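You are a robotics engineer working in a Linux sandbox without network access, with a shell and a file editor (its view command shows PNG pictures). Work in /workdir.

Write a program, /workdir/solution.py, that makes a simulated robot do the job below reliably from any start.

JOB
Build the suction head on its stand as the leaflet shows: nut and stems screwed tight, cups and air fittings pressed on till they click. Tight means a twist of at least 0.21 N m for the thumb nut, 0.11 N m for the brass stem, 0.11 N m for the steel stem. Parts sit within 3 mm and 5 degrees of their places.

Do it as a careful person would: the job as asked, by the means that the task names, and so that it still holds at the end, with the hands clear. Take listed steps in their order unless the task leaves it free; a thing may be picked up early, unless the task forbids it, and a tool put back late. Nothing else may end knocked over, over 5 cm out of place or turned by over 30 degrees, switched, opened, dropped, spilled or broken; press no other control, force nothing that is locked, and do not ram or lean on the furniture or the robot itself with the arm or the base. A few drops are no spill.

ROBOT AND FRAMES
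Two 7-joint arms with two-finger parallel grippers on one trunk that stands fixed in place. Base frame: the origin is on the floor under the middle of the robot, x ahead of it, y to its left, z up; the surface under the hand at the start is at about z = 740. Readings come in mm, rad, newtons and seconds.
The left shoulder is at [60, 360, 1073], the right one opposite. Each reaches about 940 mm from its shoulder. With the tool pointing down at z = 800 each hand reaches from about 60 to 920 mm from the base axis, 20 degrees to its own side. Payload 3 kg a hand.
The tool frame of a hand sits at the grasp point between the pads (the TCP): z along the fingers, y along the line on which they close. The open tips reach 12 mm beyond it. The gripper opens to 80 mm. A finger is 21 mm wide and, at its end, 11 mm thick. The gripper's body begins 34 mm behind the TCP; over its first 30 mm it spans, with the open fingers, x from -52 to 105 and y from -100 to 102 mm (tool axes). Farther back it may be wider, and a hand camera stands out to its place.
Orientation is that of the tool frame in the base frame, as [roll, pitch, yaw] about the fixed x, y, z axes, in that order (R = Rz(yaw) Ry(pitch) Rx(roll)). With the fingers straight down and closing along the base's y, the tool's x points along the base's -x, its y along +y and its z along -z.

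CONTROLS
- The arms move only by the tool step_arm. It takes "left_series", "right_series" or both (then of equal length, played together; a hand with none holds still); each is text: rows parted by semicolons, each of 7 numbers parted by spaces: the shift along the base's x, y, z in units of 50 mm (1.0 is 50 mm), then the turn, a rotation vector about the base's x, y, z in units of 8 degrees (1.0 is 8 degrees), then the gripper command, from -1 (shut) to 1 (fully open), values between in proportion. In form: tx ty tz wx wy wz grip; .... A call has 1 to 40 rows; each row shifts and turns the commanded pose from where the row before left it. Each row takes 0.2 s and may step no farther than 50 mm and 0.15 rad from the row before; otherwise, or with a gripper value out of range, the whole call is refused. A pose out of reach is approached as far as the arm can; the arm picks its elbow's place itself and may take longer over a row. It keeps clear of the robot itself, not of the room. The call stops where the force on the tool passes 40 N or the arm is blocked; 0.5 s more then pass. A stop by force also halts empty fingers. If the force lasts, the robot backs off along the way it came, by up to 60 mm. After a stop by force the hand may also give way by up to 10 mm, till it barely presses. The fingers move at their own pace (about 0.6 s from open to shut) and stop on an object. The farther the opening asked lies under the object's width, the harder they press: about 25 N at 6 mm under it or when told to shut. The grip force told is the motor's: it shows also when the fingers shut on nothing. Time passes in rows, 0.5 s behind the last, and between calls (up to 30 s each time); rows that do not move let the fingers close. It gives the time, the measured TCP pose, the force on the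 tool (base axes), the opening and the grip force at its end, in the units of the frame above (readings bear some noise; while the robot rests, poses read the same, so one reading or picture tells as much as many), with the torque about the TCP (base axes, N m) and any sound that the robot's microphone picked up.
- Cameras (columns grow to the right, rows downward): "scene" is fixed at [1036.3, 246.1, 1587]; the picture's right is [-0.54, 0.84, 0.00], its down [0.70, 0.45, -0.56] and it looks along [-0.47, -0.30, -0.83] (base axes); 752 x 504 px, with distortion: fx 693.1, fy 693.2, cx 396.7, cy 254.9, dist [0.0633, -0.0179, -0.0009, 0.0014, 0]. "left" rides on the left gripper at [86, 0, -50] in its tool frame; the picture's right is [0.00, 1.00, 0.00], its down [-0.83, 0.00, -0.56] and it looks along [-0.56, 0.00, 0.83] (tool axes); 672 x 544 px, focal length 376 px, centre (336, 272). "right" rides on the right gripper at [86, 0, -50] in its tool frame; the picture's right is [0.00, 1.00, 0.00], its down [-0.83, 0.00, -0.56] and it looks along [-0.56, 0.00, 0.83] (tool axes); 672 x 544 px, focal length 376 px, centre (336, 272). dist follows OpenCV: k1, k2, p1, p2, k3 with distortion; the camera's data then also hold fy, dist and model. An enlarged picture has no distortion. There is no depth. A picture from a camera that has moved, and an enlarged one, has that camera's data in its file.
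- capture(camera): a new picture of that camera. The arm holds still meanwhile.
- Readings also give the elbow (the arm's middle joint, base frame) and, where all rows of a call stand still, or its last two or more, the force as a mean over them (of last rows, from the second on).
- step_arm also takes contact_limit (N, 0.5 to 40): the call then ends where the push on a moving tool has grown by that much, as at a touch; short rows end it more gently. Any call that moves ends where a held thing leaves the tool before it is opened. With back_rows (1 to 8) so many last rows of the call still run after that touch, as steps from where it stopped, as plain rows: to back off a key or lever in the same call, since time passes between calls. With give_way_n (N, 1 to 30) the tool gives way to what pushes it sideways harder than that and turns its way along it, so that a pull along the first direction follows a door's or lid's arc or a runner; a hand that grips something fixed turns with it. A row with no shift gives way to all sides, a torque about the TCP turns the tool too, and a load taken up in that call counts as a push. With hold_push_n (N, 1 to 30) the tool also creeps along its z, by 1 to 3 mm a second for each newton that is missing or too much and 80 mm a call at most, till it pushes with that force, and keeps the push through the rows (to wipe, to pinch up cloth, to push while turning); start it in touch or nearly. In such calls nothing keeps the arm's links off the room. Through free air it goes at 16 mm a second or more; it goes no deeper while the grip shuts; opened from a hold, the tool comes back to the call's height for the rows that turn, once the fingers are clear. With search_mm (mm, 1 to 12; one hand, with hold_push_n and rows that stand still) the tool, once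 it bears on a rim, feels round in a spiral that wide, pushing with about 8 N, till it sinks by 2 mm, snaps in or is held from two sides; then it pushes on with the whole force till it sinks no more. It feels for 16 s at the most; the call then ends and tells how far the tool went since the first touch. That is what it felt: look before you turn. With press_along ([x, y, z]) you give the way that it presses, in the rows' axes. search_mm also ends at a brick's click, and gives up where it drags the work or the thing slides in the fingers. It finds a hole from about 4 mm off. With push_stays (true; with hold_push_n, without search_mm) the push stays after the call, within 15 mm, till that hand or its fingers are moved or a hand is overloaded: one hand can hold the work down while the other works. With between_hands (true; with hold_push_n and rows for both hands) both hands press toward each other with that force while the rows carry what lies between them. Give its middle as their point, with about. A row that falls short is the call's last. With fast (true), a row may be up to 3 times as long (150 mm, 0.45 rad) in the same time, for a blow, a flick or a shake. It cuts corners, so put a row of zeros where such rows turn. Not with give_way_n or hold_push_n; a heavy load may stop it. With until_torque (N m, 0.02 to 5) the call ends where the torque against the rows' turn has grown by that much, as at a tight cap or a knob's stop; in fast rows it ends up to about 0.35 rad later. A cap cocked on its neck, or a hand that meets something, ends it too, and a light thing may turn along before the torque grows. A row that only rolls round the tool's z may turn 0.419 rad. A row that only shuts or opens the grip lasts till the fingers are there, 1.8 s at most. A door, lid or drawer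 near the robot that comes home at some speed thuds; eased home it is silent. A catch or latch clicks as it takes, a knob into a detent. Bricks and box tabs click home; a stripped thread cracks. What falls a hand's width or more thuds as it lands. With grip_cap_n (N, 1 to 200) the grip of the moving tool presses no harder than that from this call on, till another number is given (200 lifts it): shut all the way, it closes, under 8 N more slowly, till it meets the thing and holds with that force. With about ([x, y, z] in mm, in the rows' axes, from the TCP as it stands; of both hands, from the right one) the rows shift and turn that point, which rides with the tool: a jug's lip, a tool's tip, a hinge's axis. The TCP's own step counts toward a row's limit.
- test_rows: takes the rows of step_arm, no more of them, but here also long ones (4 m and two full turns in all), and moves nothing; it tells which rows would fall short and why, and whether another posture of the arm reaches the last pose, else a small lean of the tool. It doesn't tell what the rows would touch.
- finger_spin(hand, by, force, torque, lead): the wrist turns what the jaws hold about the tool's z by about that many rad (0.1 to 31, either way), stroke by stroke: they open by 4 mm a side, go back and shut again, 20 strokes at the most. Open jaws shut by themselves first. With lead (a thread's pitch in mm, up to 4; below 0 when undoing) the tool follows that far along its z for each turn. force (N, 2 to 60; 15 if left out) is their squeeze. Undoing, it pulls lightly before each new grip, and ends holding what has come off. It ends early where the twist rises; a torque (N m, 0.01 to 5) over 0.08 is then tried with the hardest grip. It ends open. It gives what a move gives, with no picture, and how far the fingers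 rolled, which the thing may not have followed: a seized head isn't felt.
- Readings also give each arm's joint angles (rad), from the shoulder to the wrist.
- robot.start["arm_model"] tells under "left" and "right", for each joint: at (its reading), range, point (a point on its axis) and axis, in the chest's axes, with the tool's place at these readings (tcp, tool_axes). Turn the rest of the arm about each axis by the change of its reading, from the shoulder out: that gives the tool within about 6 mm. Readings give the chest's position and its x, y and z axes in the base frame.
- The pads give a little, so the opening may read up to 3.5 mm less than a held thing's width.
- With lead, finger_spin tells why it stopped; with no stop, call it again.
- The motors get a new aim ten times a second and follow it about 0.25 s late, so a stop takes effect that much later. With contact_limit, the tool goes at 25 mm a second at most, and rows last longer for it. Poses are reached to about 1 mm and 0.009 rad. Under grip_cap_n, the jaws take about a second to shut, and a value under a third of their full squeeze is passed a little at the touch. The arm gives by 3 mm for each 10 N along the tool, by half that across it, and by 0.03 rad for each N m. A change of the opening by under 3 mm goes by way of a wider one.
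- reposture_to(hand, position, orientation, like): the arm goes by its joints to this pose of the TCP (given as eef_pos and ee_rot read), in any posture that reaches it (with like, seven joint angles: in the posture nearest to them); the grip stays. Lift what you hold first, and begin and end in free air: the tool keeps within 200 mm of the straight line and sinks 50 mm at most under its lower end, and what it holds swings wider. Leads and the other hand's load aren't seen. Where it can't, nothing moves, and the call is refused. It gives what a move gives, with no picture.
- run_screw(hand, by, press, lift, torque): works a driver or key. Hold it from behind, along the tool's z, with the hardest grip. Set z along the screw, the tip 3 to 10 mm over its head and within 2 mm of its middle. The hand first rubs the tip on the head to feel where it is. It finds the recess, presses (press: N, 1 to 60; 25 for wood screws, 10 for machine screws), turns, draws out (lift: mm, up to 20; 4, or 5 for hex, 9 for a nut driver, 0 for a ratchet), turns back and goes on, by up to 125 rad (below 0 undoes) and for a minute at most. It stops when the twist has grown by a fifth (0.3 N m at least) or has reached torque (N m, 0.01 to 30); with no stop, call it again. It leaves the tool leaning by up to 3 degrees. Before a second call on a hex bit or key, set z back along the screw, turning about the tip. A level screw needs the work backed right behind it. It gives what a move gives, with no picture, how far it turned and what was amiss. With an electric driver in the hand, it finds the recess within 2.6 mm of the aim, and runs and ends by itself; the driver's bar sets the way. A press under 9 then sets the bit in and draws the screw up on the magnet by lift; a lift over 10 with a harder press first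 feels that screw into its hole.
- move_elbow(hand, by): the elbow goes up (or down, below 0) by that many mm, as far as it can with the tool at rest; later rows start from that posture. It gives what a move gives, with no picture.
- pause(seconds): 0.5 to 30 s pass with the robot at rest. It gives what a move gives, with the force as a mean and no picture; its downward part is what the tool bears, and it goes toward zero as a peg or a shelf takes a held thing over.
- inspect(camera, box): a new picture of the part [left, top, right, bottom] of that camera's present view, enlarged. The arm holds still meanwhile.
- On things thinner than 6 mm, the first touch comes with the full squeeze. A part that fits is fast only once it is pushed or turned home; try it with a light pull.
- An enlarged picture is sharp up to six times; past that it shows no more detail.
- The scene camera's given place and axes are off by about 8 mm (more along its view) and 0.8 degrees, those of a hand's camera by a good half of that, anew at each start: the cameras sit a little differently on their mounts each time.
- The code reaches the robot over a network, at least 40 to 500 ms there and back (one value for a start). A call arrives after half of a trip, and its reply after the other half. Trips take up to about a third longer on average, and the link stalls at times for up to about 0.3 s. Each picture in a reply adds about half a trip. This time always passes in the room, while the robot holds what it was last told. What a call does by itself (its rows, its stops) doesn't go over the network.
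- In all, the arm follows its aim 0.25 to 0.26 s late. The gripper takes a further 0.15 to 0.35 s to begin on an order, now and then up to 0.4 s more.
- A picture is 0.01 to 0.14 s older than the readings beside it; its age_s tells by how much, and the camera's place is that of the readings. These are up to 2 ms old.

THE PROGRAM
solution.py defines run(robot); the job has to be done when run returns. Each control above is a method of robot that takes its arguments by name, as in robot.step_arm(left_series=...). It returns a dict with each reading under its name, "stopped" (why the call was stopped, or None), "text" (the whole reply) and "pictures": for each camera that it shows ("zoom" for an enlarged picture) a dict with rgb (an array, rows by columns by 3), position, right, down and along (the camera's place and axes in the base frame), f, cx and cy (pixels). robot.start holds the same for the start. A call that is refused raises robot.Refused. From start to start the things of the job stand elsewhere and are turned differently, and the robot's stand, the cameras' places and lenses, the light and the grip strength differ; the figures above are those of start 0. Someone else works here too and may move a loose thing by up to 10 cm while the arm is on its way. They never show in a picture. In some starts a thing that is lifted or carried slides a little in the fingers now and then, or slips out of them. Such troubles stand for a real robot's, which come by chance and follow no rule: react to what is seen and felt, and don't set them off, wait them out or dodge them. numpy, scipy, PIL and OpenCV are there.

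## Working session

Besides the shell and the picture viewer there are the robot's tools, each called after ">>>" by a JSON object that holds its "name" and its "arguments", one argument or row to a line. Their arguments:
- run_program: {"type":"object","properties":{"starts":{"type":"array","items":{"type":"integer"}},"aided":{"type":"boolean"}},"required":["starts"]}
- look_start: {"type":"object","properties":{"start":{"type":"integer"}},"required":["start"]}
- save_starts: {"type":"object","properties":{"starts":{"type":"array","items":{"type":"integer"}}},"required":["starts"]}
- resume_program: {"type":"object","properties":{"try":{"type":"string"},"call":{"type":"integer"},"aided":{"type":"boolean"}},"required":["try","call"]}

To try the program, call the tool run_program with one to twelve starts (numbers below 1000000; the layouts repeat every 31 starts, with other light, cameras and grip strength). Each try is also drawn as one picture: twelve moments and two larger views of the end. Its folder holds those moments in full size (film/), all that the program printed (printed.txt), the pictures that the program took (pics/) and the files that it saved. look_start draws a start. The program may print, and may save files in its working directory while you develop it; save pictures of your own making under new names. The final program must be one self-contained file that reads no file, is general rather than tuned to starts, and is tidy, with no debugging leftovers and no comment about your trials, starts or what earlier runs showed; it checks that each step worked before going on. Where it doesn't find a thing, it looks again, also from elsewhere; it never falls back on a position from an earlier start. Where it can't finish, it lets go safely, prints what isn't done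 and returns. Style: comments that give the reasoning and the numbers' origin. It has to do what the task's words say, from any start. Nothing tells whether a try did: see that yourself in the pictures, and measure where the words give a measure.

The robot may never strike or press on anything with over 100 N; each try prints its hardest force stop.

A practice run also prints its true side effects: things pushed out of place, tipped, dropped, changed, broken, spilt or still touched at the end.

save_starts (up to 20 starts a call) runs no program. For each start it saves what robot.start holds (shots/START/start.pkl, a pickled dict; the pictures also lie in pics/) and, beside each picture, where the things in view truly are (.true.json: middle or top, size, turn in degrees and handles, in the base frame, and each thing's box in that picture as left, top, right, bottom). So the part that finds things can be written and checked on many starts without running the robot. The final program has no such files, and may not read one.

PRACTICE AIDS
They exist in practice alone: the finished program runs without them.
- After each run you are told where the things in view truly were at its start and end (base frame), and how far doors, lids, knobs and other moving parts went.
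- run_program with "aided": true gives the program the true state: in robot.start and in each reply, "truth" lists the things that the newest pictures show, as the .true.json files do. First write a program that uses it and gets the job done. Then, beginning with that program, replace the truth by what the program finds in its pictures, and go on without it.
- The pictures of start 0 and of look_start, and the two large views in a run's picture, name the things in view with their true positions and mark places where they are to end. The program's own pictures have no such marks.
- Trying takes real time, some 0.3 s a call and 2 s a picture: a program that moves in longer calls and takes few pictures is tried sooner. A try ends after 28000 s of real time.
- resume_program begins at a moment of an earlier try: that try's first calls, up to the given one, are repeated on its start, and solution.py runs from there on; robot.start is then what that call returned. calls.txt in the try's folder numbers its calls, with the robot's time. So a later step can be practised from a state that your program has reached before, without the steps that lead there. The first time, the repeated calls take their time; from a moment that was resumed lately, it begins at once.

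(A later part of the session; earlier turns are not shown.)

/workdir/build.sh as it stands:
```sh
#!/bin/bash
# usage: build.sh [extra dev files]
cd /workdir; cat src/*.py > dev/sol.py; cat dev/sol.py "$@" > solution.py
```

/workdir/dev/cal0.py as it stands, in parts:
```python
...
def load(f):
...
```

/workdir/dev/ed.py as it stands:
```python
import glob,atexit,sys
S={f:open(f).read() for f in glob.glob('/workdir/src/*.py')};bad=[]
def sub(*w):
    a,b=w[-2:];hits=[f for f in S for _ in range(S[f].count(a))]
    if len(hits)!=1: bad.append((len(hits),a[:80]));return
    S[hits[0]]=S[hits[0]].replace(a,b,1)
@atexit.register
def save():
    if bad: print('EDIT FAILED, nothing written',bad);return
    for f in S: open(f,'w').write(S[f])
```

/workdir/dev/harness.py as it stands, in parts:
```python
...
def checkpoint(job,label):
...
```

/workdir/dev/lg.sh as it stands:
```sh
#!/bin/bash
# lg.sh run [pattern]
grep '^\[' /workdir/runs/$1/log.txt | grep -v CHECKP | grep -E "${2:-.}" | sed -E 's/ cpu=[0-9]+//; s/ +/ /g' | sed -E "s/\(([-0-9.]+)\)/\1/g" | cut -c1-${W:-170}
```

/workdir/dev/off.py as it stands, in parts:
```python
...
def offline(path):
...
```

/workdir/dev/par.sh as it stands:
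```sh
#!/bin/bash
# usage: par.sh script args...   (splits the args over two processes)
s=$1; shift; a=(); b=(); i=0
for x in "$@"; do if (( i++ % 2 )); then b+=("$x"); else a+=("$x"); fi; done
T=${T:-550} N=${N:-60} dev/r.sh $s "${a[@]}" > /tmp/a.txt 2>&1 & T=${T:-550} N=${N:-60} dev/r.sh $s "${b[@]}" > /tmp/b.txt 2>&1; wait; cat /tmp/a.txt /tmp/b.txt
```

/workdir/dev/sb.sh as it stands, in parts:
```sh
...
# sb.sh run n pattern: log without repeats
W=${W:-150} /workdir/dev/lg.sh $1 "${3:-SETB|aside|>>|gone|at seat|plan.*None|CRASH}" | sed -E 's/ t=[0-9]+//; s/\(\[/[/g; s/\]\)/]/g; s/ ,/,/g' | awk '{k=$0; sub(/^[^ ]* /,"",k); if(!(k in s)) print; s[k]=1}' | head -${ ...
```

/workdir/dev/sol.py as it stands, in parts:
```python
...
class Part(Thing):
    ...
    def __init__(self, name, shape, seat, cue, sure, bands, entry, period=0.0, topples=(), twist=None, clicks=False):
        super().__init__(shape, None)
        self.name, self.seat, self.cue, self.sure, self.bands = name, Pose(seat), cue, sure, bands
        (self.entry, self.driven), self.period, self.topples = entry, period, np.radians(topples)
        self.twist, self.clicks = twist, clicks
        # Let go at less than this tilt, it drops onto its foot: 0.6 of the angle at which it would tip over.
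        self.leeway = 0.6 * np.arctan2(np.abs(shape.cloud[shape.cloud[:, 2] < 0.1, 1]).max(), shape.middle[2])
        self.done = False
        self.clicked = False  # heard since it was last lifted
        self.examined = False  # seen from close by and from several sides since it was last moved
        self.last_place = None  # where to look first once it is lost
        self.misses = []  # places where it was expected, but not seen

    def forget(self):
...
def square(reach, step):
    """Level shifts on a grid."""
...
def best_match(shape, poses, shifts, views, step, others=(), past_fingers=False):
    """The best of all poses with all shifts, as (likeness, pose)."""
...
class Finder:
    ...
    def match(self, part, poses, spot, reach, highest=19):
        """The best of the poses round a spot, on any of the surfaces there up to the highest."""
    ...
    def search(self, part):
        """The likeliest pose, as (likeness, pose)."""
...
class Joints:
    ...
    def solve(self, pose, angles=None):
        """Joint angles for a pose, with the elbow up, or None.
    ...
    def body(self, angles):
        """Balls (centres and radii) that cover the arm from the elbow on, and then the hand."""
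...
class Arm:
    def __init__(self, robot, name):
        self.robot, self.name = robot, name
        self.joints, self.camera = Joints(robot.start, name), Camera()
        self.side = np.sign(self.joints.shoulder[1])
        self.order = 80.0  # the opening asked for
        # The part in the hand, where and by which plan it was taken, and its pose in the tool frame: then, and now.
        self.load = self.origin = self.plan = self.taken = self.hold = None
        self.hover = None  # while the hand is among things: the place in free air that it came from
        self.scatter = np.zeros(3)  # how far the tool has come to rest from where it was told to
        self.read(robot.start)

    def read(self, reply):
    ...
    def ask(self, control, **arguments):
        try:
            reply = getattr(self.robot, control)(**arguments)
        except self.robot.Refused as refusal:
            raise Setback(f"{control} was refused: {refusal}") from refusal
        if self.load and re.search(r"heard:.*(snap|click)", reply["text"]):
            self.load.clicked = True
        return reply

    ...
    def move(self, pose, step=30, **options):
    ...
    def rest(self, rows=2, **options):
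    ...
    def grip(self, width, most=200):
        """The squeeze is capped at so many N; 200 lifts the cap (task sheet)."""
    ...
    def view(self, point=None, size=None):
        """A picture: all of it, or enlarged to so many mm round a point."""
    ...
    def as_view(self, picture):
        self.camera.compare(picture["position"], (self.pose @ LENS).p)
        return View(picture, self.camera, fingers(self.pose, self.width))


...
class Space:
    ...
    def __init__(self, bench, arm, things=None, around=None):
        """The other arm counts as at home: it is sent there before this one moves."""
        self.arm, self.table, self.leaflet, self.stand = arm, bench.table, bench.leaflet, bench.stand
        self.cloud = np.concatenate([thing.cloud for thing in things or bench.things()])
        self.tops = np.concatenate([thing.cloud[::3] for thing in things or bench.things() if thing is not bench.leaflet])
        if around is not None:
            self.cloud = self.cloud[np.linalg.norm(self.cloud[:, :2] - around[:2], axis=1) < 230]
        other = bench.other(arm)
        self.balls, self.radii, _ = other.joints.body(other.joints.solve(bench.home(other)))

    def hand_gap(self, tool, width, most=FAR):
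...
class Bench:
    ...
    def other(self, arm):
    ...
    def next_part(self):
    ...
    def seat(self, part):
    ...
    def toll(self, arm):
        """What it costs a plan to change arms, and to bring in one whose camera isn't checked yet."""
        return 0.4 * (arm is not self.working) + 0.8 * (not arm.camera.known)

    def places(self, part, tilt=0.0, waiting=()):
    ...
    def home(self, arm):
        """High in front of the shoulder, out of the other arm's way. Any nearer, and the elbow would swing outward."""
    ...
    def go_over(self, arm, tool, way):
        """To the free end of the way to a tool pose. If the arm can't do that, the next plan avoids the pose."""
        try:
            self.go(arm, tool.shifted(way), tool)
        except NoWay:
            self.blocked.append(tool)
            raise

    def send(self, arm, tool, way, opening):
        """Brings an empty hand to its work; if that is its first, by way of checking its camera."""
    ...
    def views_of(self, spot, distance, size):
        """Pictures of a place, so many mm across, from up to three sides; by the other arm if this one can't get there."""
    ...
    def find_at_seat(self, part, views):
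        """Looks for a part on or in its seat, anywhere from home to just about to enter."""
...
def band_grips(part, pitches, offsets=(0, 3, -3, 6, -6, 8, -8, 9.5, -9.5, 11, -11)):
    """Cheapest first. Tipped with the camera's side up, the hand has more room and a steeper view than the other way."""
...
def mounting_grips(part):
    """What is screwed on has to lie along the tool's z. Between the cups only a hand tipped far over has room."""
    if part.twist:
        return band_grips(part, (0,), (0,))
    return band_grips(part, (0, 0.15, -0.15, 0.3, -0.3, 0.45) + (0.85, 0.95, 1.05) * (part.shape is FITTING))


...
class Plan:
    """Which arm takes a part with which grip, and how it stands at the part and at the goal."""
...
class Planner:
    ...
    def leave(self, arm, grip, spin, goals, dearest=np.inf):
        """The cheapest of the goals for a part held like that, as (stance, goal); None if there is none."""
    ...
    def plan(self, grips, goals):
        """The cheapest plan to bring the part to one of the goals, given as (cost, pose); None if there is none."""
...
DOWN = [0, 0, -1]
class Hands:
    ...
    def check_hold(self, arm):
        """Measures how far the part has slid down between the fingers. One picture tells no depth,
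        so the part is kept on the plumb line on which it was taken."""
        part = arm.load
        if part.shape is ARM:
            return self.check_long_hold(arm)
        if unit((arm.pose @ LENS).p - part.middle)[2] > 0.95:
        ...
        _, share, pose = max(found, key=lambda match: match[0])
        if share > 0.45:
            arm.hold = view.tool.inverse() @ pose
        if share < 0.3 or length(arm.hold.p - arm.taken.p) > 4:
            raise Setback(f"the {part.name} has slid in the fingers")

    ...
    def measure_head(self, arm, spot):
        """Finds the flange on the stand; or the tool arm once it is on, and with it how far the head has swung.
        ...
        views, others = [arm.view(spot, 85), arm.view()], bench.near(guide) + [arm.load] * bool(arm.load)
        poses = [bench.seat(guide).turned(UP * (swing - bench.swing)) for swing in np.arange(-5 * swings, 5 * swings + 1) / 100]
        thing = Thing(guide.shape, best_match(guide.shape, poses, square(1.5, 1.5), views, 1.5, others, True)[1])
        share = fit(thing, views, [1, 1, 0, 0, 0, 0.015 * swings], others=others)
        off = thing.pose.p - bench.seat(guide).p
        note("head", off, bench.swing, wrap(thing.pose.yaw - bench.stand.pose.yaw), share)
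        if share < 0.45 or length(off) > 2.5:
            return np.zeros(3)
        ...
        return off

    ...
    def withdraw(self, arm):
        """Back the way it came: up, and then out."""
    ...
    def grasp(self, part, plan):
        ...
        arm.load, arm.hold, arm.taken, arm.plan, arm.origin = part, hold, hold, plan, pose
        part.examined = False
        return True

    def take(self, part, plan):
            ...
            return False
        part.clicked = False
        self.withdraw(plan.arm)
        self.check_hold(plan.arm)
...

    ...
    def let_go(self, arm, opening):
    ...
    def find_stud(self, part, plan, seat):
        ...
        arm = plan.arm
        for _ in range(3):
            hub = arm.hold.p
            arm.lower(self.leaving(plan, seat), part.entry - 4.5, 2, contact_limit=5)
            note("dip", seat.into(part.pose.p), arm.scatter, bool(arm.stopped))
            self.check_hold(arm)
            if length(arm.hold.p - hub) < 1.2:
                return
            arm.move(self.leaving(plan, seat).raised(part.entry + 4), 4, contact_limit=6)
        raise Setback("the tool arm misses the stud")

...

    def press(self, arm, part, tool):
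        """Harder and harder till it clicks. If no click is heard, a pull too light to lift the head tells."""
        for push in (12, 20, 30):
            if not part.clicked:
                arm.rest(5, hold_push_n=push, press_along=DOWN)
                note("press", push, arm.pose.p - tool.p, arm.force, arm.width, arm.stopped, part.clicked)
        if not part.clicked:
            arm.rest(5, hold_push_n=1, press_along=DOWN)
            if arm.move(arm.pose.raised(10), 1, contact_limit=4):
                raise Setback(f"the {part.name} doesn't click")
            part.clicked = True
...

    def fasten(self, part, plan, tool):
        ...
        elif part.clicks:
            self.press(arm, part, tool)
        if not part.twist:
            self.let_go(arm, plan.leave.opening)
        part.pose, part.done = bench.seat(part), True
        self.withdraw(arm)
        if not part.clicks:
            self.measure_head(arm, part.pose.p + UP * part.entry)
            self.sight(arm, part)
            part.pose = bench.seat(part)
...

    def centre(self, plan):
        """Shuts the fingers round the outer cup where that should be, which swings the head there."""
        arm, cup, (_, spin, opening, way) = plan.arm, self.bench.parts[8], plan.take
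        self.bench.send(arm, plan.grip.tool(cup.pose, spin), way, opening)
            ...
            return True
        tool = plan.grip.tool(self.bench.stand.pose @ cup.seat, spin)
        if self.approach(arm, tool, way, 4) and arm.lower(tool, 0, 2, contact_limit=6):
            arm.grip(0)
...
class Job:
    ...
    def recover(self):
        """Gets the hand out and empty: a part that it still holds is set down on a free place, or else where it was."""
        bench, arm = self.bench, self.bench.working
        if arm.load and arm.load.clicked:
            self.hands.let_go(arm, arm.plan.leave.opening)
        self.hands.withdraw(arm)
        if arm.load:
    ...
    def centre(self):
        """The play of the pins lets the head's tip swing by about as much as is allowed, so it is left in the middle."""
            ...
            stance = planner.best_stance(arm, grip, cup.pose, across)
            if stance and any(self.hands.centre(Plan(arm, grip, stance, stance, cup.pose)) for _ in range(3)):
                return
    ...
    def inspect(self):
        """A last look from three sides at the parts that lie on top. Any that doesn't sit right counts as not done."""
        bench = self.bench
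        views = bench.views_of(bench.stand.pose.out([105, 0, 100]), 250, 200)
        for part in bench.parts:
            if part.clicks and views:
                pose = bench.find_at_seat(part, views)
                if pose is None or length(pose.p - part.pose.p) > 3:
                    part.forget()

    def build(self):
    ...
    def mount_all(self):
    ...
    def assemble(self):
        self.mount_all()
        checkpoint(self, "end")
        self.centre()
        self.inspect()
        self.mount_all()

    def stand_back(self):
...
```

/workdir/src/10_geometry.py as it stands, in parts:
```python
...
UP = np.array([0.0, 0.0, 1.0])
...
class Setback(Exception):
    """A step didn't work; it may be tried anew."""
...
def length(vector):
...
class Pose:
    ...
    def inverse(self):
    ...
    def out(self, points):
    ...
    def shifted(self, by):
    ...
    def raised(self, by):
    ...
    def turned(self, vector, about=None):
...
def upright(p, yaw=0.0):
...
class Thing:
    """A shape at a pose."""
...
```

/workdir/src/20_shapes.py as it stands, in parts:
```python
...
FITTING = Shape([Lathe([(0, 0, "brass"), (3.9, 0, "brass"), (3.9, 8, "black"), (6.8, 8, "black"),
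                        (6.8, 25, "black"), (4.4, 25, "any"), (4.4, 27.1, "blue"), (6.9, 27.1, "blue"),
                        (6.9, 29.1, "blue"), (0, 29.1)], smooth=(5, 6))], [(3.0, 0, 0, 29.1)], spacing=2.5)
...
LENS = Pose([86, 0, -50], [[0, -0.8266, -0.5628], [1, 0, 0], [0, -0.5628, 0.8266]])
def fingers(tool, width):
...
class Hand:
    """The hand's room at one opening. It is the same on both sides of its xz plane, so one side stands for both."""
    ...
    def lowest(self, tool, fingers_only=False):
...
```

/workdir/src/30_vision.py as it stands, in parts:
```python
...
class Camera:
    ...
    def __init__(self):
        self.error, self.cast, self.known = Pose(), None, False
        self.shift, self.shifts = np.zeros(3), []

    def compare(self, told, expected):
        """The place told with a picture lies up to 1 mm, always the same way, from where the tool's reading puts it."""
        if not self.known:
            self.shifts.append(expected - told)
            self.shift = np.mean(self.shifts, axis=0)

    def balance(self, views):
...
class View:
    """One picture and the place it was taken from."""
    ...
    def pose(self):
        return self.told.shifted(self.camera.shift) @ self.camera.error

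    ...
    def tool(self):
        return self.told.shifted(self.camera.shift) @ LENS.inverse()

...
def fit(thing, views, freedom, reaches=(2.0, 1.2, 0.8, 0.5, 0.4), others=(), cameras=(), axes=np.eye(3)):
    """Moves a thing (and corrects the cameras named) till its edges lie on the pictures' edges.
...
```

```bash
cd /workdir/dev; cp -r ../src src_ctx8; cat > e.py <<'E'
from ed import *
sub('''        self.shift, self.shifts = np.zeros(3), []

    def compare(self, told, expected):
        """The place told with a picture lies up to 1 mm, always the same way, from where the tool's reading puts it."""
        if not self.known:
            self.shifts.append(expected - told)
            self.shift = np.mean(self.shifts, axis=0)
''','''        self.shift, self.slopes, self.gaps = np.zeros(4), 0.03 * np.diag([1, 1, 1, 0.2]), np.zeros(4)

    def compare(self, told, expected):
        """The place told with a picture isn't quite where the tool's reading puts it: it is off by about 1 mm,
        always the same way, and by up to 5 mm along the view. Least squares tell the two apart."""
        if not self.known:
            self.slopes, self.gaps = np.r_[self.slopes, np.c_[np.eye(3), told.axis]], np.r_[self.gaps, expected - told.p]
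            self.shift = np.linalg.lstsq(self.slopes, self.gaps, rcond=None)[0]

    def on_mount(self, told):
        return told.shifted(self.shift[:3] + self.shift[3] * told.axis)
''')
sub('''        return self.told.shifted(self.camera.shift) @ self.camera.error''','''        return self.camera.on_mount(self.told) @ self.camera.error''')
sub('''        return self.told.shifted(self.camera.shift) @ LENS.inverse()''','''        return self.camera.on_mount(self.told) @ LENS.inverse()''')
sub('''        self.camera.compare(picture["position"], (self.pose @ LENS).p)
        return View(picture, self.camera, fingers(self.pose, self.width))
''','''        view = View(picture, self.camera, fingers(self.pose, self.width))
        self.camera.compare(view.told, (self.pose @ LENS).p)
        return view
''')
sub('''        if share > 0.45:
            arm.hold = view.tool.inverse() @ pose
''','''        # A part that has slid has mostly tipped as well, and then its edges fit less well.
        if share > 0.45 or length(pose.p - part.pose.p) > 4:
            arm.hold = view.tool.inverse() @ pose
''')
sub('''    return band_grips(part, (0, 0.15, -0.15, 0.3, -0.3, 0.45) + (0.85, 0.95, 1.05) * (part.shape is FITTING))
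''','''    grips = band_grips(part, (0, 0.15, -0.15, 0.3, -0.3, 0.45) + (0.85, 0.95, 1.05) * (part.shape is FITTING))
    # A finger that came down on the tool arm would keep a fitting from going home.
    return [grip for grip in grips if part.shape is not FITTING or Hand(0).lowest(grip.local, True) > part.entry + 2.5]
''')
sub('''        self.balls, self.radii, _ = other.joints.body(other.joints.solve(bench.home(other)))
''','''        balls, radii, _ = other.joints.body(other.joints.solve(bench.home(other)))
        # The robot lets no arm come nearer than 120 mm to the other's shoulder.
        self.balls, self.radii = np.r_[balls, [other.joints.shoulder]], np.r_[radii, 120]
''')
sub('''        """What it costs a plan to change arms, and to bring in one whose camera isn't checked yet."""
        return 0.4 * (arm is not self.working) + 0.8 * (not arm.camera.known)
''','''        """What it costs a plan to change arms, to bring in one whose camera isn't checked, or one that found no way."""
        return 0.4 * (arm is not self.working) + 0.8 * (not arm.camera.known) + 0.7 * arm.failures
''')
sub('''            self.blocked.append(tool)
            raise
''','''            self.blocked.append(tool)
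            arm.failures += 1
            raise
''')
sub('''        self.scatter = np.zeros(3)  # how far''','''        self.handled = None  # the part that it gripped last, to which sounds are put down
        self.failures = 0  # how often it has found no way since it last put a part in place
        self.scatter = np.zeros(3)  # how far''')
sub('''        if self.load and re.search(r"heard:.*(snap|click)", reply["text"]):
            self.load.clicked = True
''','''        # A part snaps as it takes hold, and pops as it comes loose again.
        sounds = re.findall("snap|click|pop", "".join(re.findall("heard:.*", reply["text"])))
        if sounds and self.handled:
            self.handled.clicked = sounds[-1] != "pop"
''')
sub('''        part.examined = False
        return True
''','''        arm.handled, part.examined = part, False
        return True
''')
sub('''        poses = [bench.seat(guide).turned(UP * (swing - bench.swing)) for swing in np.arange(-5 * swings, 5 * swings + 1) / 100]
        thing = Thing(guide.shape, best_match(guide.shape, poses, square(1.5, 1.5), views, 1.5, others, True)[1])
        share = fit(thing, views, [1, 1, 0, 0, 0, 0.015 * swings], others=others)
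''','''        poses = [bench.seat(guide).turned(UP * (swing - bench.swing)) for swing in np.arange(-5 * swings, 5 * swings + 1) / 100]
        # Where little of it shows, its colour may mislead; so its edges are also sought from where it was before.
        guesses = best_match(guide.shape, poses, square(1.5, 1.5), views, 1.5, others, True)[1], bench.seat(guide)
        share, thing = max(((fit(thing, views, [1, 1, 0, 0, 0, 0.015 * swings], others=others), thing)
                            for thing in (Thing(guide.shape, guess) for guess in guesses)), key=lambda match: match[0])
''')
sub('''    def press(self, arm, part, tool):
        """Harder and harder till it clicks. If no click is heard, a pull too light to lift the head tells."""
''','''    def press(self, arm, part):
        """Harder and harder till it clicks. One that has clicked before and only looked high may stay silent."""
''')
sub('''        if not part.clicked:
            arm.rest(5, hold_push_n=1, press_along=DOWN)
            if arm.move(arm.pose.raised(10), 1, contact_limit=4):
                raise Setback(f"the {part.name} doesn't click")
            part.clicked = True
            arm.move(tool, 1, contact_limit=6)
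''','''        part.clicked |= part.doubted
        if not part.clicked:
            raise Setback(f"the {part.name} doesn't click")

    def has_caught(self, arm):
        """Whether the load has caught at its seat, by a pull too light to lift the head (4.4 N with the nut on)."""
        part = arm.load
        off = part.pose.p - self.bench.seat(part).p
        if not (part.twist or part.clicks) or length(off[:2]) > 8 or off[2] > part.entry + 12 or part.clicked:
            return part.clicked
        arm.rest(5, hold_push_n=1, press_along=DOWN)
        return not arm.move(arm.pose.raised(10), 1, contact_limit=4)
''')
sub('''            self.press(arm, part, tool)''','''            self.press(arm, part)''')
sub('''        if not part.clicks:
            self.measure_head(arm, part.pose.p + UP * part.entry)
''','''        if part.clicks and not part.clicked:
            part.forget()
            raise Setback(f"the {part.name} has come loose again")
        if not part.clicks:
            self.measure_head(arm, part.pose.p + UP * part.entry)
''')
sub('''        part.pose, part.done = bench.seat(part), True
        self.withdraw(arm)
''','''        part.pose, part.done, arm.failures = bench.seat(part), True, 0
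        self.withdraw(arm)
''')
sub('''        if arm.load and arm.load.clicked:
            self.hands.let_go(arm, arm.plan.leave.opening)
''','''        if arm.load and arm.hover is not None and self.hands.has_caught(arm):
            part = arm.load
            self.hands.let_go(arm, arm.plan.leave.opening)
            part.pose = bench.seat(part)
            part.forget()
''')
sub('''        self.clicked = False  # heard since it was last lifted
''','''        self.clicked = False  # heard since it was last lifted
        self.doubted = False  # it has clicked, but then seemed to stand too high
''')
sub('''        part.clicked = False
        self.withdraw''','''        part.clicked = part.doubted = False
        self.withdraw''')
sub('''    def centre(self, plan):
        """Shuts the fingers round the outer cup where that should be, which swings the head there."""
''','''    def centre(self, plan, beyond):
        """Shuts the fingers round the outer cup where that should be, which swings the head there.
        As the pads and the arm give a little, they may aim beyond, by a share of what is amiss."""
''')
sub('''        tool = plan.grip.tool(self.bench.stand.pose @ cup.seat, spin)
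''','''        tool = plan.grip.tool(self.bench.stand.pose @ upright([0, 0, 0], -beyond * self.bench.swing) @ cup.seat, spin)
''')
sub('''any(self.hands.centre(Plan(arm, grip, stance, stance, cup.pose)) for _ in range(3)):''','''any(self.hands.centre(Plan(arm, grip, stance, stance, cup.pose), beyond) for beyond in (0, 0.6, 0.6, 0)):''')
sub('''        """A last look from three sides at the parts that lie on top. Any that doesn't sit right counts as not done."""
        bench = self.bench
        views = bench.views_of(bench.stand.pose.out([105, 0, 100]), 250, 200)
        for part in bench.parts:
            if part.clicks and views:
                pose = bench.find_at_seat(part, views)
                if pose is None or length(pose.p - part.pose.p) > 3:
                    part.forget()
''','''        """A last look from three sides at the cups and fittings. Any that doesn't sit right counts as not done."""
        bench = self.bench
        views = bench.views_of(bench.stand.pose.out([105, 0, 100]), 250, 200)
        for pair in (bench.parts[7:9], bench.parts[9:]) if views else ():
            poses = [bench.find_at_seat(part, views) for part in pair]
            for part, pose, twin in zip(pair, poses, poses[::-1]):
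                if pose is None or length(pose.p - part.pose.p) > 3:
                    part.forget()
                elif twin and pose.p[2] > twin.p[2] + 1 and not part.doubted:
                    # Short of its click a part stands 1.5 mm higher; the pictures tell that to about 0.3 mm.
                    part.done, part.clicked, part.doubted = False, False, True
''')
sub('''        self.mount_all()
        checkpoint(self, "end")
        self.centre()
        self.inspect()
        self.mount_all()
''','''        for _ in range(3):
            self.mount_all()
            checkpoint(self, "end")
            self.centre()
            self.inspect()
            if self.bench.next_part() is None:
                return
''')
E
python3 e.py; cd ..; ./build.sh dev/harness.py; cat dev/harness.py | head -80; cat src/00_head.py; grep -n "class Setback" -A14 src/*.py
```

```text
import pickle,time,os,glob
np.set_printoptions(precision=2,suppress=True,linewidth=200)
LOG=open('log.txt','w',buffering=1)
def note(*w):
    LOG.write(f'[{Spy.calls} t={Spy.t:.0f} cpu={time.process_time():.0f}] '+' '.join(f'{x:.3f}' if isinstance(x,(float,np.floating)) else str(x) for x in w).replace('np.float64','').replace('array','')+'\n')
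class Spy:
    calls=0;t=0;truth=None
    def __init__(s,r,start=None): s.r=r;s.start=start or r.start;s.Refused=r.Refused;s.all=open('texts.txt','w',buffering=1)
    def __getattr__(s,n):
        def f(**k):
            if Spy.calls>760: raise KeyError('dev limit')
            r=getattr(s.r,n)(**k);Spy.calls+=1;Spy.t=r.get('time_s',Spy.t)
            if 'truth' in r: Spy.truth=r['truth']
            s.all.write(f'#{Spy.calls} {n} '+str({a:(b if len(str(b))<90 else str(b)[:60]+'...x%d'%(str(b).count(';')+1)) for a,b in k.items()})+'\n'+(r['text'] if 'pictures' not in r or not r['pictures'] else '')+'\n')
            for l in r['text'].split('\n'):
                if l.startswith(('sound','heard','hardest','microph')) or 'leant' in l or 'thud' in l or 'crack' in l: note('  >>',l) if l!=getattr(Spy,'last',0) else 0;Spy.last=l
            return r
        return f
def P2(p): return p and (p.p,p.R)
def P1(p): return p and Pose(*p)
def checkpoint(job,label):
    if job.bench.stand is None: return
    b=job.bench
    d=dict(start=b.arms[0].robot.start,calls=Spy.calls,table=b.table,swing=b.swing,fix=[P2(t.pose) for t in(b.stand,b.tray,b.leaflet)],mat=b.mat.astype('f2'),bare=np.packbits(b.bare),parts=[(P2(p.pose),p.done,p.examined,p.last_place) for p in b.parts],
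      more=[(p.clicked,p.misses) for p in b.parts],blocked=[P2(t) for t in b.blocked],amore=[(a.hover,P2(a.origin)) for a in b.arms],
      arms=[(P2(a.camera.error),a.camera.cast,a.camera.shift,a.order,a.load and b.parts.index(a.load),P2(a.hold),P2(a.taken),a.camera.known,a is b.working,P2(a.pose),a.angles,a.width,
      a.plan and ({k:(P2(v) if isinstance(v,Pose) else v) for k,v in vars(a.plan.grip).items()},tuple(a.plan.take),tuple(a.plan.leave),P2(a.plan.goal))) for a in b.arms])
    d['start']={k:({c:{x:(np.zeros(y.shape,'u1')[:,:,:0] if x=='rgb' else y) for x,y in q.items()} for c,q in v.items()} if k=='pictures' else v) for k,v in d['start'].items()}
    pickle.dump(d,open(f'state_{Spy.calls}.pkl','wb'));note('CHECKPOINT',label)
def restore(robot,path,offline=False):
    d=pickle.load(open(path,'rb'));Spy.calls=d['calls']
    job=Job(Spy(robot,d['start']));b=job.bench;b.table=d['table'];b.swing=d.get('swing',0.);b.mat=d['mat'].astype('f4');b.bare=np.unpackbits(d['bare'])[:b.mat.size].reshape(b.mat.shape)>0
    b.stand,b.tray,b.leaflet=[Thing(s,P1(p)) for s,p in zip((STAND,TRAY,LEAFLET),d['fix'])]
    for p,(q,p.done,p.examined,p.last_place) in zip(b.parts,d['parts']): p.pose=P1(q)
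    for p,(p.clicked,p.misses) in zip(b.parts,d.get('more',[])): pass
    b.blocked=[P1(t) for t in d.get('blocked',[])]
    for a,(a.hover,o) in zip(b.arms,d.get('amore',[])): a.origin=P1(o)
    for a,(e,a.camera.cast,a.camera.shift,a.order,load,hold,taken,a.camera.known,w,pose,a.angles,a.width,pl) in zip(b.arms,d['arms']):
        a.camera.error=P1(e);a.load=None if load is None else b.parts[load];a.hold=P1(hold);a.taken=P1(taken);a.pose=P1(pose)
        if pl and len(pl)==4:
            g=Grip.__new__(Grip);g.__dict__.update(pl[0]);g.local=P1(g.local);a.plan=Plan(a,g,Stance(*pl[1]),Stance(*pl[2]),P1(pl[3]))
        if w: b.working=a
    if not offline:
        r=robot.start if 'left_eef_pos' in robot.start else b.arms[0].robot.pause(seconds=.5)
        for a in b.arms: a.read(r)
    return job
real_run=run
def run(robot):
    import traceback
    try: real_run(Spy(robot))
    except Exception: note('CRASH',traceback.format_exc());print('CRASH',traceback.format_exc()[-300:])
"""Builds the suction head on its stand."""

import collections
import functools
import itertools
import re

import cv2
import numpy as np
from scipy import ndimage
from scipy.spatial.transform import Rotation

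src/10_geometry.py:9:class Setback(Exception):
src/10_geometry.py-10-    """A step didn't work; it may be tried anew."""
src/10_geometry.py-11-
src/10_geometry.py-12-    weight = 1
src/10_geometry.py-13-
src/10_geometry.py-14-
src/10_geometry.py-15-class Lost(Setback):
src/10_geometry.py-16-    """The whole bench was searched in vain; there is little point in doing that often."""
src/10_geometry.py-17-
src/10_geometry.py-18-    weight = 5
src/10_geometry.py-19-
src/10_geometry.py-20-
src/10_geometry.py-21-class NoWay(Setback):
src/10_geometry.py-22-    """A hand can't get to where it was to go."""
src/10_geometry.py-23-
```

```bash
cd /workdir/dev; cat > e.py <<'E'
from ed import *
sub('''        arm.rest(5, hold_push_n=1, press_along=DOWN)
        return not arm.move(arm.pose.raised(10), 1, contact_limit=4)
''','''        arm.rest(5, hold_push_n=1, press_along=DOWN)
        if arm.move(arm.pose.raised(10), 1, contact_limit=4):
            return False
        arm.rest(5, hold_push_n=2, press_along=DOWN)
        return True
''')
sub('''            self.centre()
            self.inspect()
''','''            try:
                self.centre()
            except Setback:
                self.recover()
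            self.inspect()
''')
E
python3 e.py; sed -i 's/        a.camera.error=P1(e);/        a.camera.shift=np.r_[a.camera.shift,0][:4];a.handled=None if load is None else b.parts[load];a.camera.error=P1(e);/' harness.py; cd ..; ./build.sh dev/harness.py; cat > dev/f13.py <<'E'
from off import *
import sys,re,time
for run in sys.argv[1:]:
    run='runs/037_start'+run
    n=re.findall(r'\[(\d+) .*CHECKPOINT step mount the outer',open(run+'/log.txt').read())[0]
    j=offline(f'{run}/state_{n}.pkl');b=j.bench;part=b.parts[10];t=time.time()
    if part.pose.tilt>.01: continue
    p=Planner(b,part).plan(mounting_grips(part),[(0.0,b.seat(part))])
    print(run,p and (p.arm.name,round(p.cost,2),p.grip.local.axis,p.grip.local.p,round(Hand(0).lowest(p.grip.local,True),1),p.leave.opening),round(time.time()-t))
E
T=400 dev/par.sh dev/f13.py 78 81 82 83 84 85 87 89 92
```

```text
runs/037_start78 ('right', np.float64(8.84), array([-0.87,  0.  , -0.5 ]), array([ 6. ,  0. , 27.6]), np.float64(12.5), 17.6) 17
runs/037_start82 ('right', np.float64(7.93), array([-0.87,  0.  , -0.5 ]), array([ 6. ,  0. , 27.6]), np.float64(12.5), 17.6) 18
runs/037_start84 ('left', np.float64(8.36), array([-0.87,  0.  , -0.5 ]), array([ 6. ,  0. , 27.6]), np.float64(12.5), 17.6) 20
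runs/037_start87 ('left', np.float64(8.35), array([-0.81,  0.  , -0.58]), array([ 8. ,  0. , 27.4]), np.float64(11.9), 17.6) 19
runs/037_start92 ('left', np.float64(7.83), array([-0.87,  0.  , -0.5 ]), array([ 6. ,  0. , 27.6]), np.float64(12.5), 17.6) 17
runs/037_start81 ('right', np.float64(7.58), array([-0.87,  0.  , -0.5 ]), array([ 6. ,  0. , 27.6]), np.float64(12.5), 17.6) 18
runs/037_start83 ('right', np.float64(8.85), array([-0.87,  0.  , -0.5 ]), array([ 6. ,  0. , 27.6]), np.float64(12.5), 17.6) 19
runs/037_start85 ('right', np.float64(9.75), array([-0.81,  0.  , -0.58]), array([ 8. ,  0. , 27.4]), np.float64(11.9), 17.6) 25
runs/037_start89 ('right', np.float64(9.49), array([-0.81,  0.  , -0.58]), array([ 8. ,  0. , 27.4]), np.float64(11.9), 17.6) 21
```

```bash
cd /workdir; W=170 dev/lg.sh 037_start83 | awk -F'[[ ]' '$2>=45 && $2<=182' | grep -v "search [a-z ]* 0.[0-3]" | sed -E 's/ t=[0-9]+//; s/; the commanded.*//' | cut -c1-150 | head -50
```

```text
[46] sight spacer [-0.84 1.03 -0. ] 0.013 0.707 0.426
[49] width 50.900 51.800 [-0.38 -0.84 -0.49] 200
[51] hold spacer 0.000 [ 0. -0. -1.23] -0.000 0.799 0.479 50.900
[54] SETBACK the spacer has slipped
[60] search spacer 0.613 [775.56 231.89 739.6 ] 0.000
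[60] plan spacer ('left', 0.24, ([ 0., 0., -1.]), 0, ([ 0. , 0. , 14.5]), (65.8, ([ 0., 0., 61.])), (65.8, ([ 0., 0., 61.])))
[62] sight spacer [ 0.27 0.11 -0. ] -0.030 0.876 0.572
[65] width 50.900 51.800 [-0.02 0.8 0.8 ] 200
[67] hold spacer 0.000 [-0. -0. 1.01] 0.002 0.717 0.461 50.900
[67] hold spacer -1.500 [-0. -0. 1.04] 0.002 0.712 0.459 50.900
[70] SETBACK the spacer has slipped
[76] at seat? spacer [-3.69 -2.04 8.74] 3.009 0.176 0.096
[82] search spacer 0.533 [720.57 171.58 743.18] 0.000
[82] plan spacer ('left', 0.94, ([ 0., 0., -1.]), 0, ([-3. , 0. , 14.5]), (65.8, ([ 0., 0., 61.])), (65.8, ([ 0., 0., 61.])))
[84] sight spacer [-2.47 -0.14 0. ] 0.035 0.473 0.391
[84] SETBACK the spacer isn't where it should be
[90] search spacer 0.465 [720.09 171.36 743.74] 0.000
[90] plan spacer ('left', 1.38, ([-0.3 , 0. , -0.96]), 0, ([ 0. , 0. , 19.5]), (65.8, ([ 0., 0., 61.])), (65.8, ([ 0., 0., 61.])))
[92] sight spacer [ 2.7 -0.31 -0. ] -0.016 0.398 0.478
[92] SETBACK the spacer isn't where it should be
[155] plan spacer ('left', 2.32, ([-0.3 , 0. , -0.96]), 0, ([-11. , 0. , 15.87]), (65.8, ([ 0., 0., 61.])), (65.8, ([ 0., 0., 61.])))
[157] sight spacer [-1.34 -1.04 0. ] -0.019 0.557 0.433
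[160] width 52.100 51.800 [-0.59 -0.46 0.15] 200
[162] hold spacer 0.000 [-0. -0. 2.12] 0.004 0.319 0.467 52.100
[162] hold spacer -1.500 [-0. -0. 2.47] 0.008 0.314 0.465 52.100
[165] head [ 0.37 -0.31 -0. ] -0.000 0.000 0.939
[166] hold spacer 0.000 [ 0. -0. 2.21] 0.009 0.308 0.475 52.100
[166] hold spacer -1.500 [0. 0. 2.36] 0.009 0.324 0.476 52.100
[168] lower spacer [ 0.53 -0.79 29.71] [-0.3 -0.5 -1. ] True
[169] wiggle [ 0.13 -0.89 28.41] [ 0.3 -0.9 5.3] None
[170] search [ 0.13 -0.79 19.01] [-0.93 -0.22 4.73] stopped in row 5 (left hand): it sank and bears again, or is held from two sides
[171] wiggle [ 0.23 -1.09 16.61] [-0.9 0.6 3. ] None
[172] search [ 0.03 -0.89 10.31] [1.49 0.36 6.02] stopped in row 5 (left hand): it sank and bears again, or is held from two sides
[173] wiggle [ 0.53 -0.69 6.51] [-0.7 0.1 0.4] None
[174] search [-0.67 -0.09 -0.89] [-1.14 1.32 6.11] stopped in row 5 (left hand): it sank and bears again, or is held from two sides
[178] head [-0.15 -0.13 -0. ] 0.000 0.000 0.922
[179] sight spacer [-0.14 -0.22 -0. ] 0.010 0.916 0.444
[179] aside steel stem 8 ('left', 0.47, ([ 0., 0., -1.]), ([ 0. , 0. , 31.5]), ([472. , -92. , 739.57]), 0.0, 0.0, (31.6, ([ 0., 0., 50.])))
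[181] sight steel stem [-4.41 -0.18 0. ] -0.000 0.249 0.326
[181] SETBACK the steel stem isn't where it should be
```

```bash
cd /workdir; for s in 85 92; do W=170 dev/lg.sh 037_start$s "tool arm|hold arm|dip|stud" | sed -E 's/ t=[0-9]+//; s/; the commanded.*//' | cut -c1-130 | head -24; done
```

```text
[28] search tool arm 0.651 [860.71 232.57 739.51] 0.000
[62] plan tool arm ('left', 0.18, ([ 0., 0., -1.]), 67, ([ 0. , 0. , 13.3]), (59.181000000000004, ([ 0., 0., 50.])), (59.181000000
[65] sight tool arm [-0.12 -0. -0. ] -0.000 0.969 0.378
[70] hold arm [ 0.17 -0.45 -0.04] [-1.46 0.19 7.56] 0.957 0 0 44.600
[75] stud [-0.04 0.59 -0.45] 0.000 0.848
[77] hold arm [ 0.03 -0.01 0.03] [-0.08 0.83 0.05] 0.947 0 0 44.600
[79] dip [ 0.49 0.8 27.58] [ 0.19 -0.68 -0.04] False
[80] hold arm [-0.52 0.05 4.15] [-0.42 71.41 -0.28] 0.969 0 0 44.600
[82] dip [-0.61 0.37 28.96] [0.49 0.06 0.89] False
[83] hold arm [-0.45 0.09 3.41] [ 0.02 58.63 -1.35] 0.894 0 0 44.600
[85] dip [-0.34 0.53 28.03] [ 0.43 -0.13 0.26] False
[86] hold arm [-0.25 0.01 1.45] [-0.02 25.13 -0.15] 0.879 0 0 44.600
[87] SETBACK the tool arm misses the stud
[92] put down tool arm [-0.36 0.29 0.28] [-0.5 -0.4 -1.8] True
[96] sight tool arm [ 0.64 -0.38 -0. ] -0.006 0.986 0.393
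[96] plan tool arm ('left', 0.64, ([ 0., 0., -1.]), 67, ([ 0. , 0. , 13.3]), (59.181000000000004, ([ 0., 0., 50.])), (59.181000000
[99] sight tool arm [-0.2 0.08 -0. ] 0.000 0.976 0.406
[104] hold arm [ 0.58 -0.09 -0.25] [0.07 1.26 0.8 ] 0.936 0 0 45.100
[109] stud [-0.41 0.38 -0.36] -0.001 0.800
[111] hold arm [ 0.07 -0. -0.03] [-0.14 -0.23 0.33] 0.942 0 0 45.100
[113] dip [-0.39 0.16 27.35] [ 0.28 0.11 -0.01] False
[114] hold arm [-0.03 0. 0.17] [-0.34 2.92 -0.14] 0.968 0 0 45.100
[115] lower tool arm [ 0.78 -0.22 5.69] [-1.1 -1. -2.1] True
[122] sight tool arm [ 1.44 0.26 -0. ] -0.000 0.939 0.332
[28] search tool arm 0.636 [ 804.58 -152.19 739.89] 0.000
[88] plan tool arm ('right', 1.82, ([ 0., 0., -1.]), 67, ([ 0. , 0. , 13.3]), (59.181000000000004, ([ 0., 0., 50.])), (59.18100000
[104] sight tool arm [ 0.08 1.19 -0. ] 0.004 0.828 0.647
[109] hold arm [ 1. -0.01 -0.86] [ 2.15 -3.37 -8.21] 0.931 0 0 44.400
[114] stud [0.03 0.45 0.22] 0.000 0.619
[116] hold arm [ 0.04 -0.01 -0.02] [ 1.63 -0.27 -0.22] 0.901 0 0 44.400
[118] dip [-1.05 0.17 27.31] [ 0.69 -0.11 -0.22] False
[119] hold arm [-0.47 -0.04 4.09] [ 0.53 70.71 0.73] 0.913 0 0 44.400
[121] dip [-0.74 -0.85 27.56] [ 0.47 0.58 -0.05] False
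[122] hold arm [-0.37 -0.03 2.88] [-0.6 50.16 0.63] 0.922 0 0 44.400
[124] dip [ 0.46 -0.63 27.76] [-0.34 0.28 0.04] False
[125] hold arm [-0.33 -0.1 2.57] [-0.18 45.12 1.49] 0.914 0 0 44.400
[126] SETBACK the tool arm misses the stud
[130] put down tool arm [ 0.46 0.11 -0.49] [-0.2 0.6 -2.7] True
[134] sight tool arm [ 0.43 -0.21 -0. ] 0.003 0.854 0.682
[134] plan tool arm ('right', 0.8, ([ 0., 0., -1.]), 67, ([ 0. , 0. , 13.3]), (59.181000000000004, ([ 0., 0., 50.])), (59.18100000
[137] sight tool arm [-0.25 -0.12 -0. ] -0.000 0.867 0.639
[142] hold arm [-0.1 -0.78 -0.95] [ 2.69 -6.67 4.95] 0.914 0 0 44.300
[147] stud [-0.62 -0.27 -1.05] -0.000 0.838
[149] hold arm [-0. -0.02 0.02] [1.8 0.43 0.74] 0.925 0 0 44.300
[151] dip [-0.22 -0.15 27.47] [ 0.13 0.12 -0.11] False
[152] hold arm [-0.46 0.05 4.68] [ 1.27 81.72 -1.26] 0.931 0 0 44.300
[154] dip [ 0.14 -1.52 26.94] [-0.1 1.01 -0.37] False
[155] hold arm [-0.05 0.01 0.48] [ 0.75 7.76 -0.05] 0.919 0 0 44.300
```

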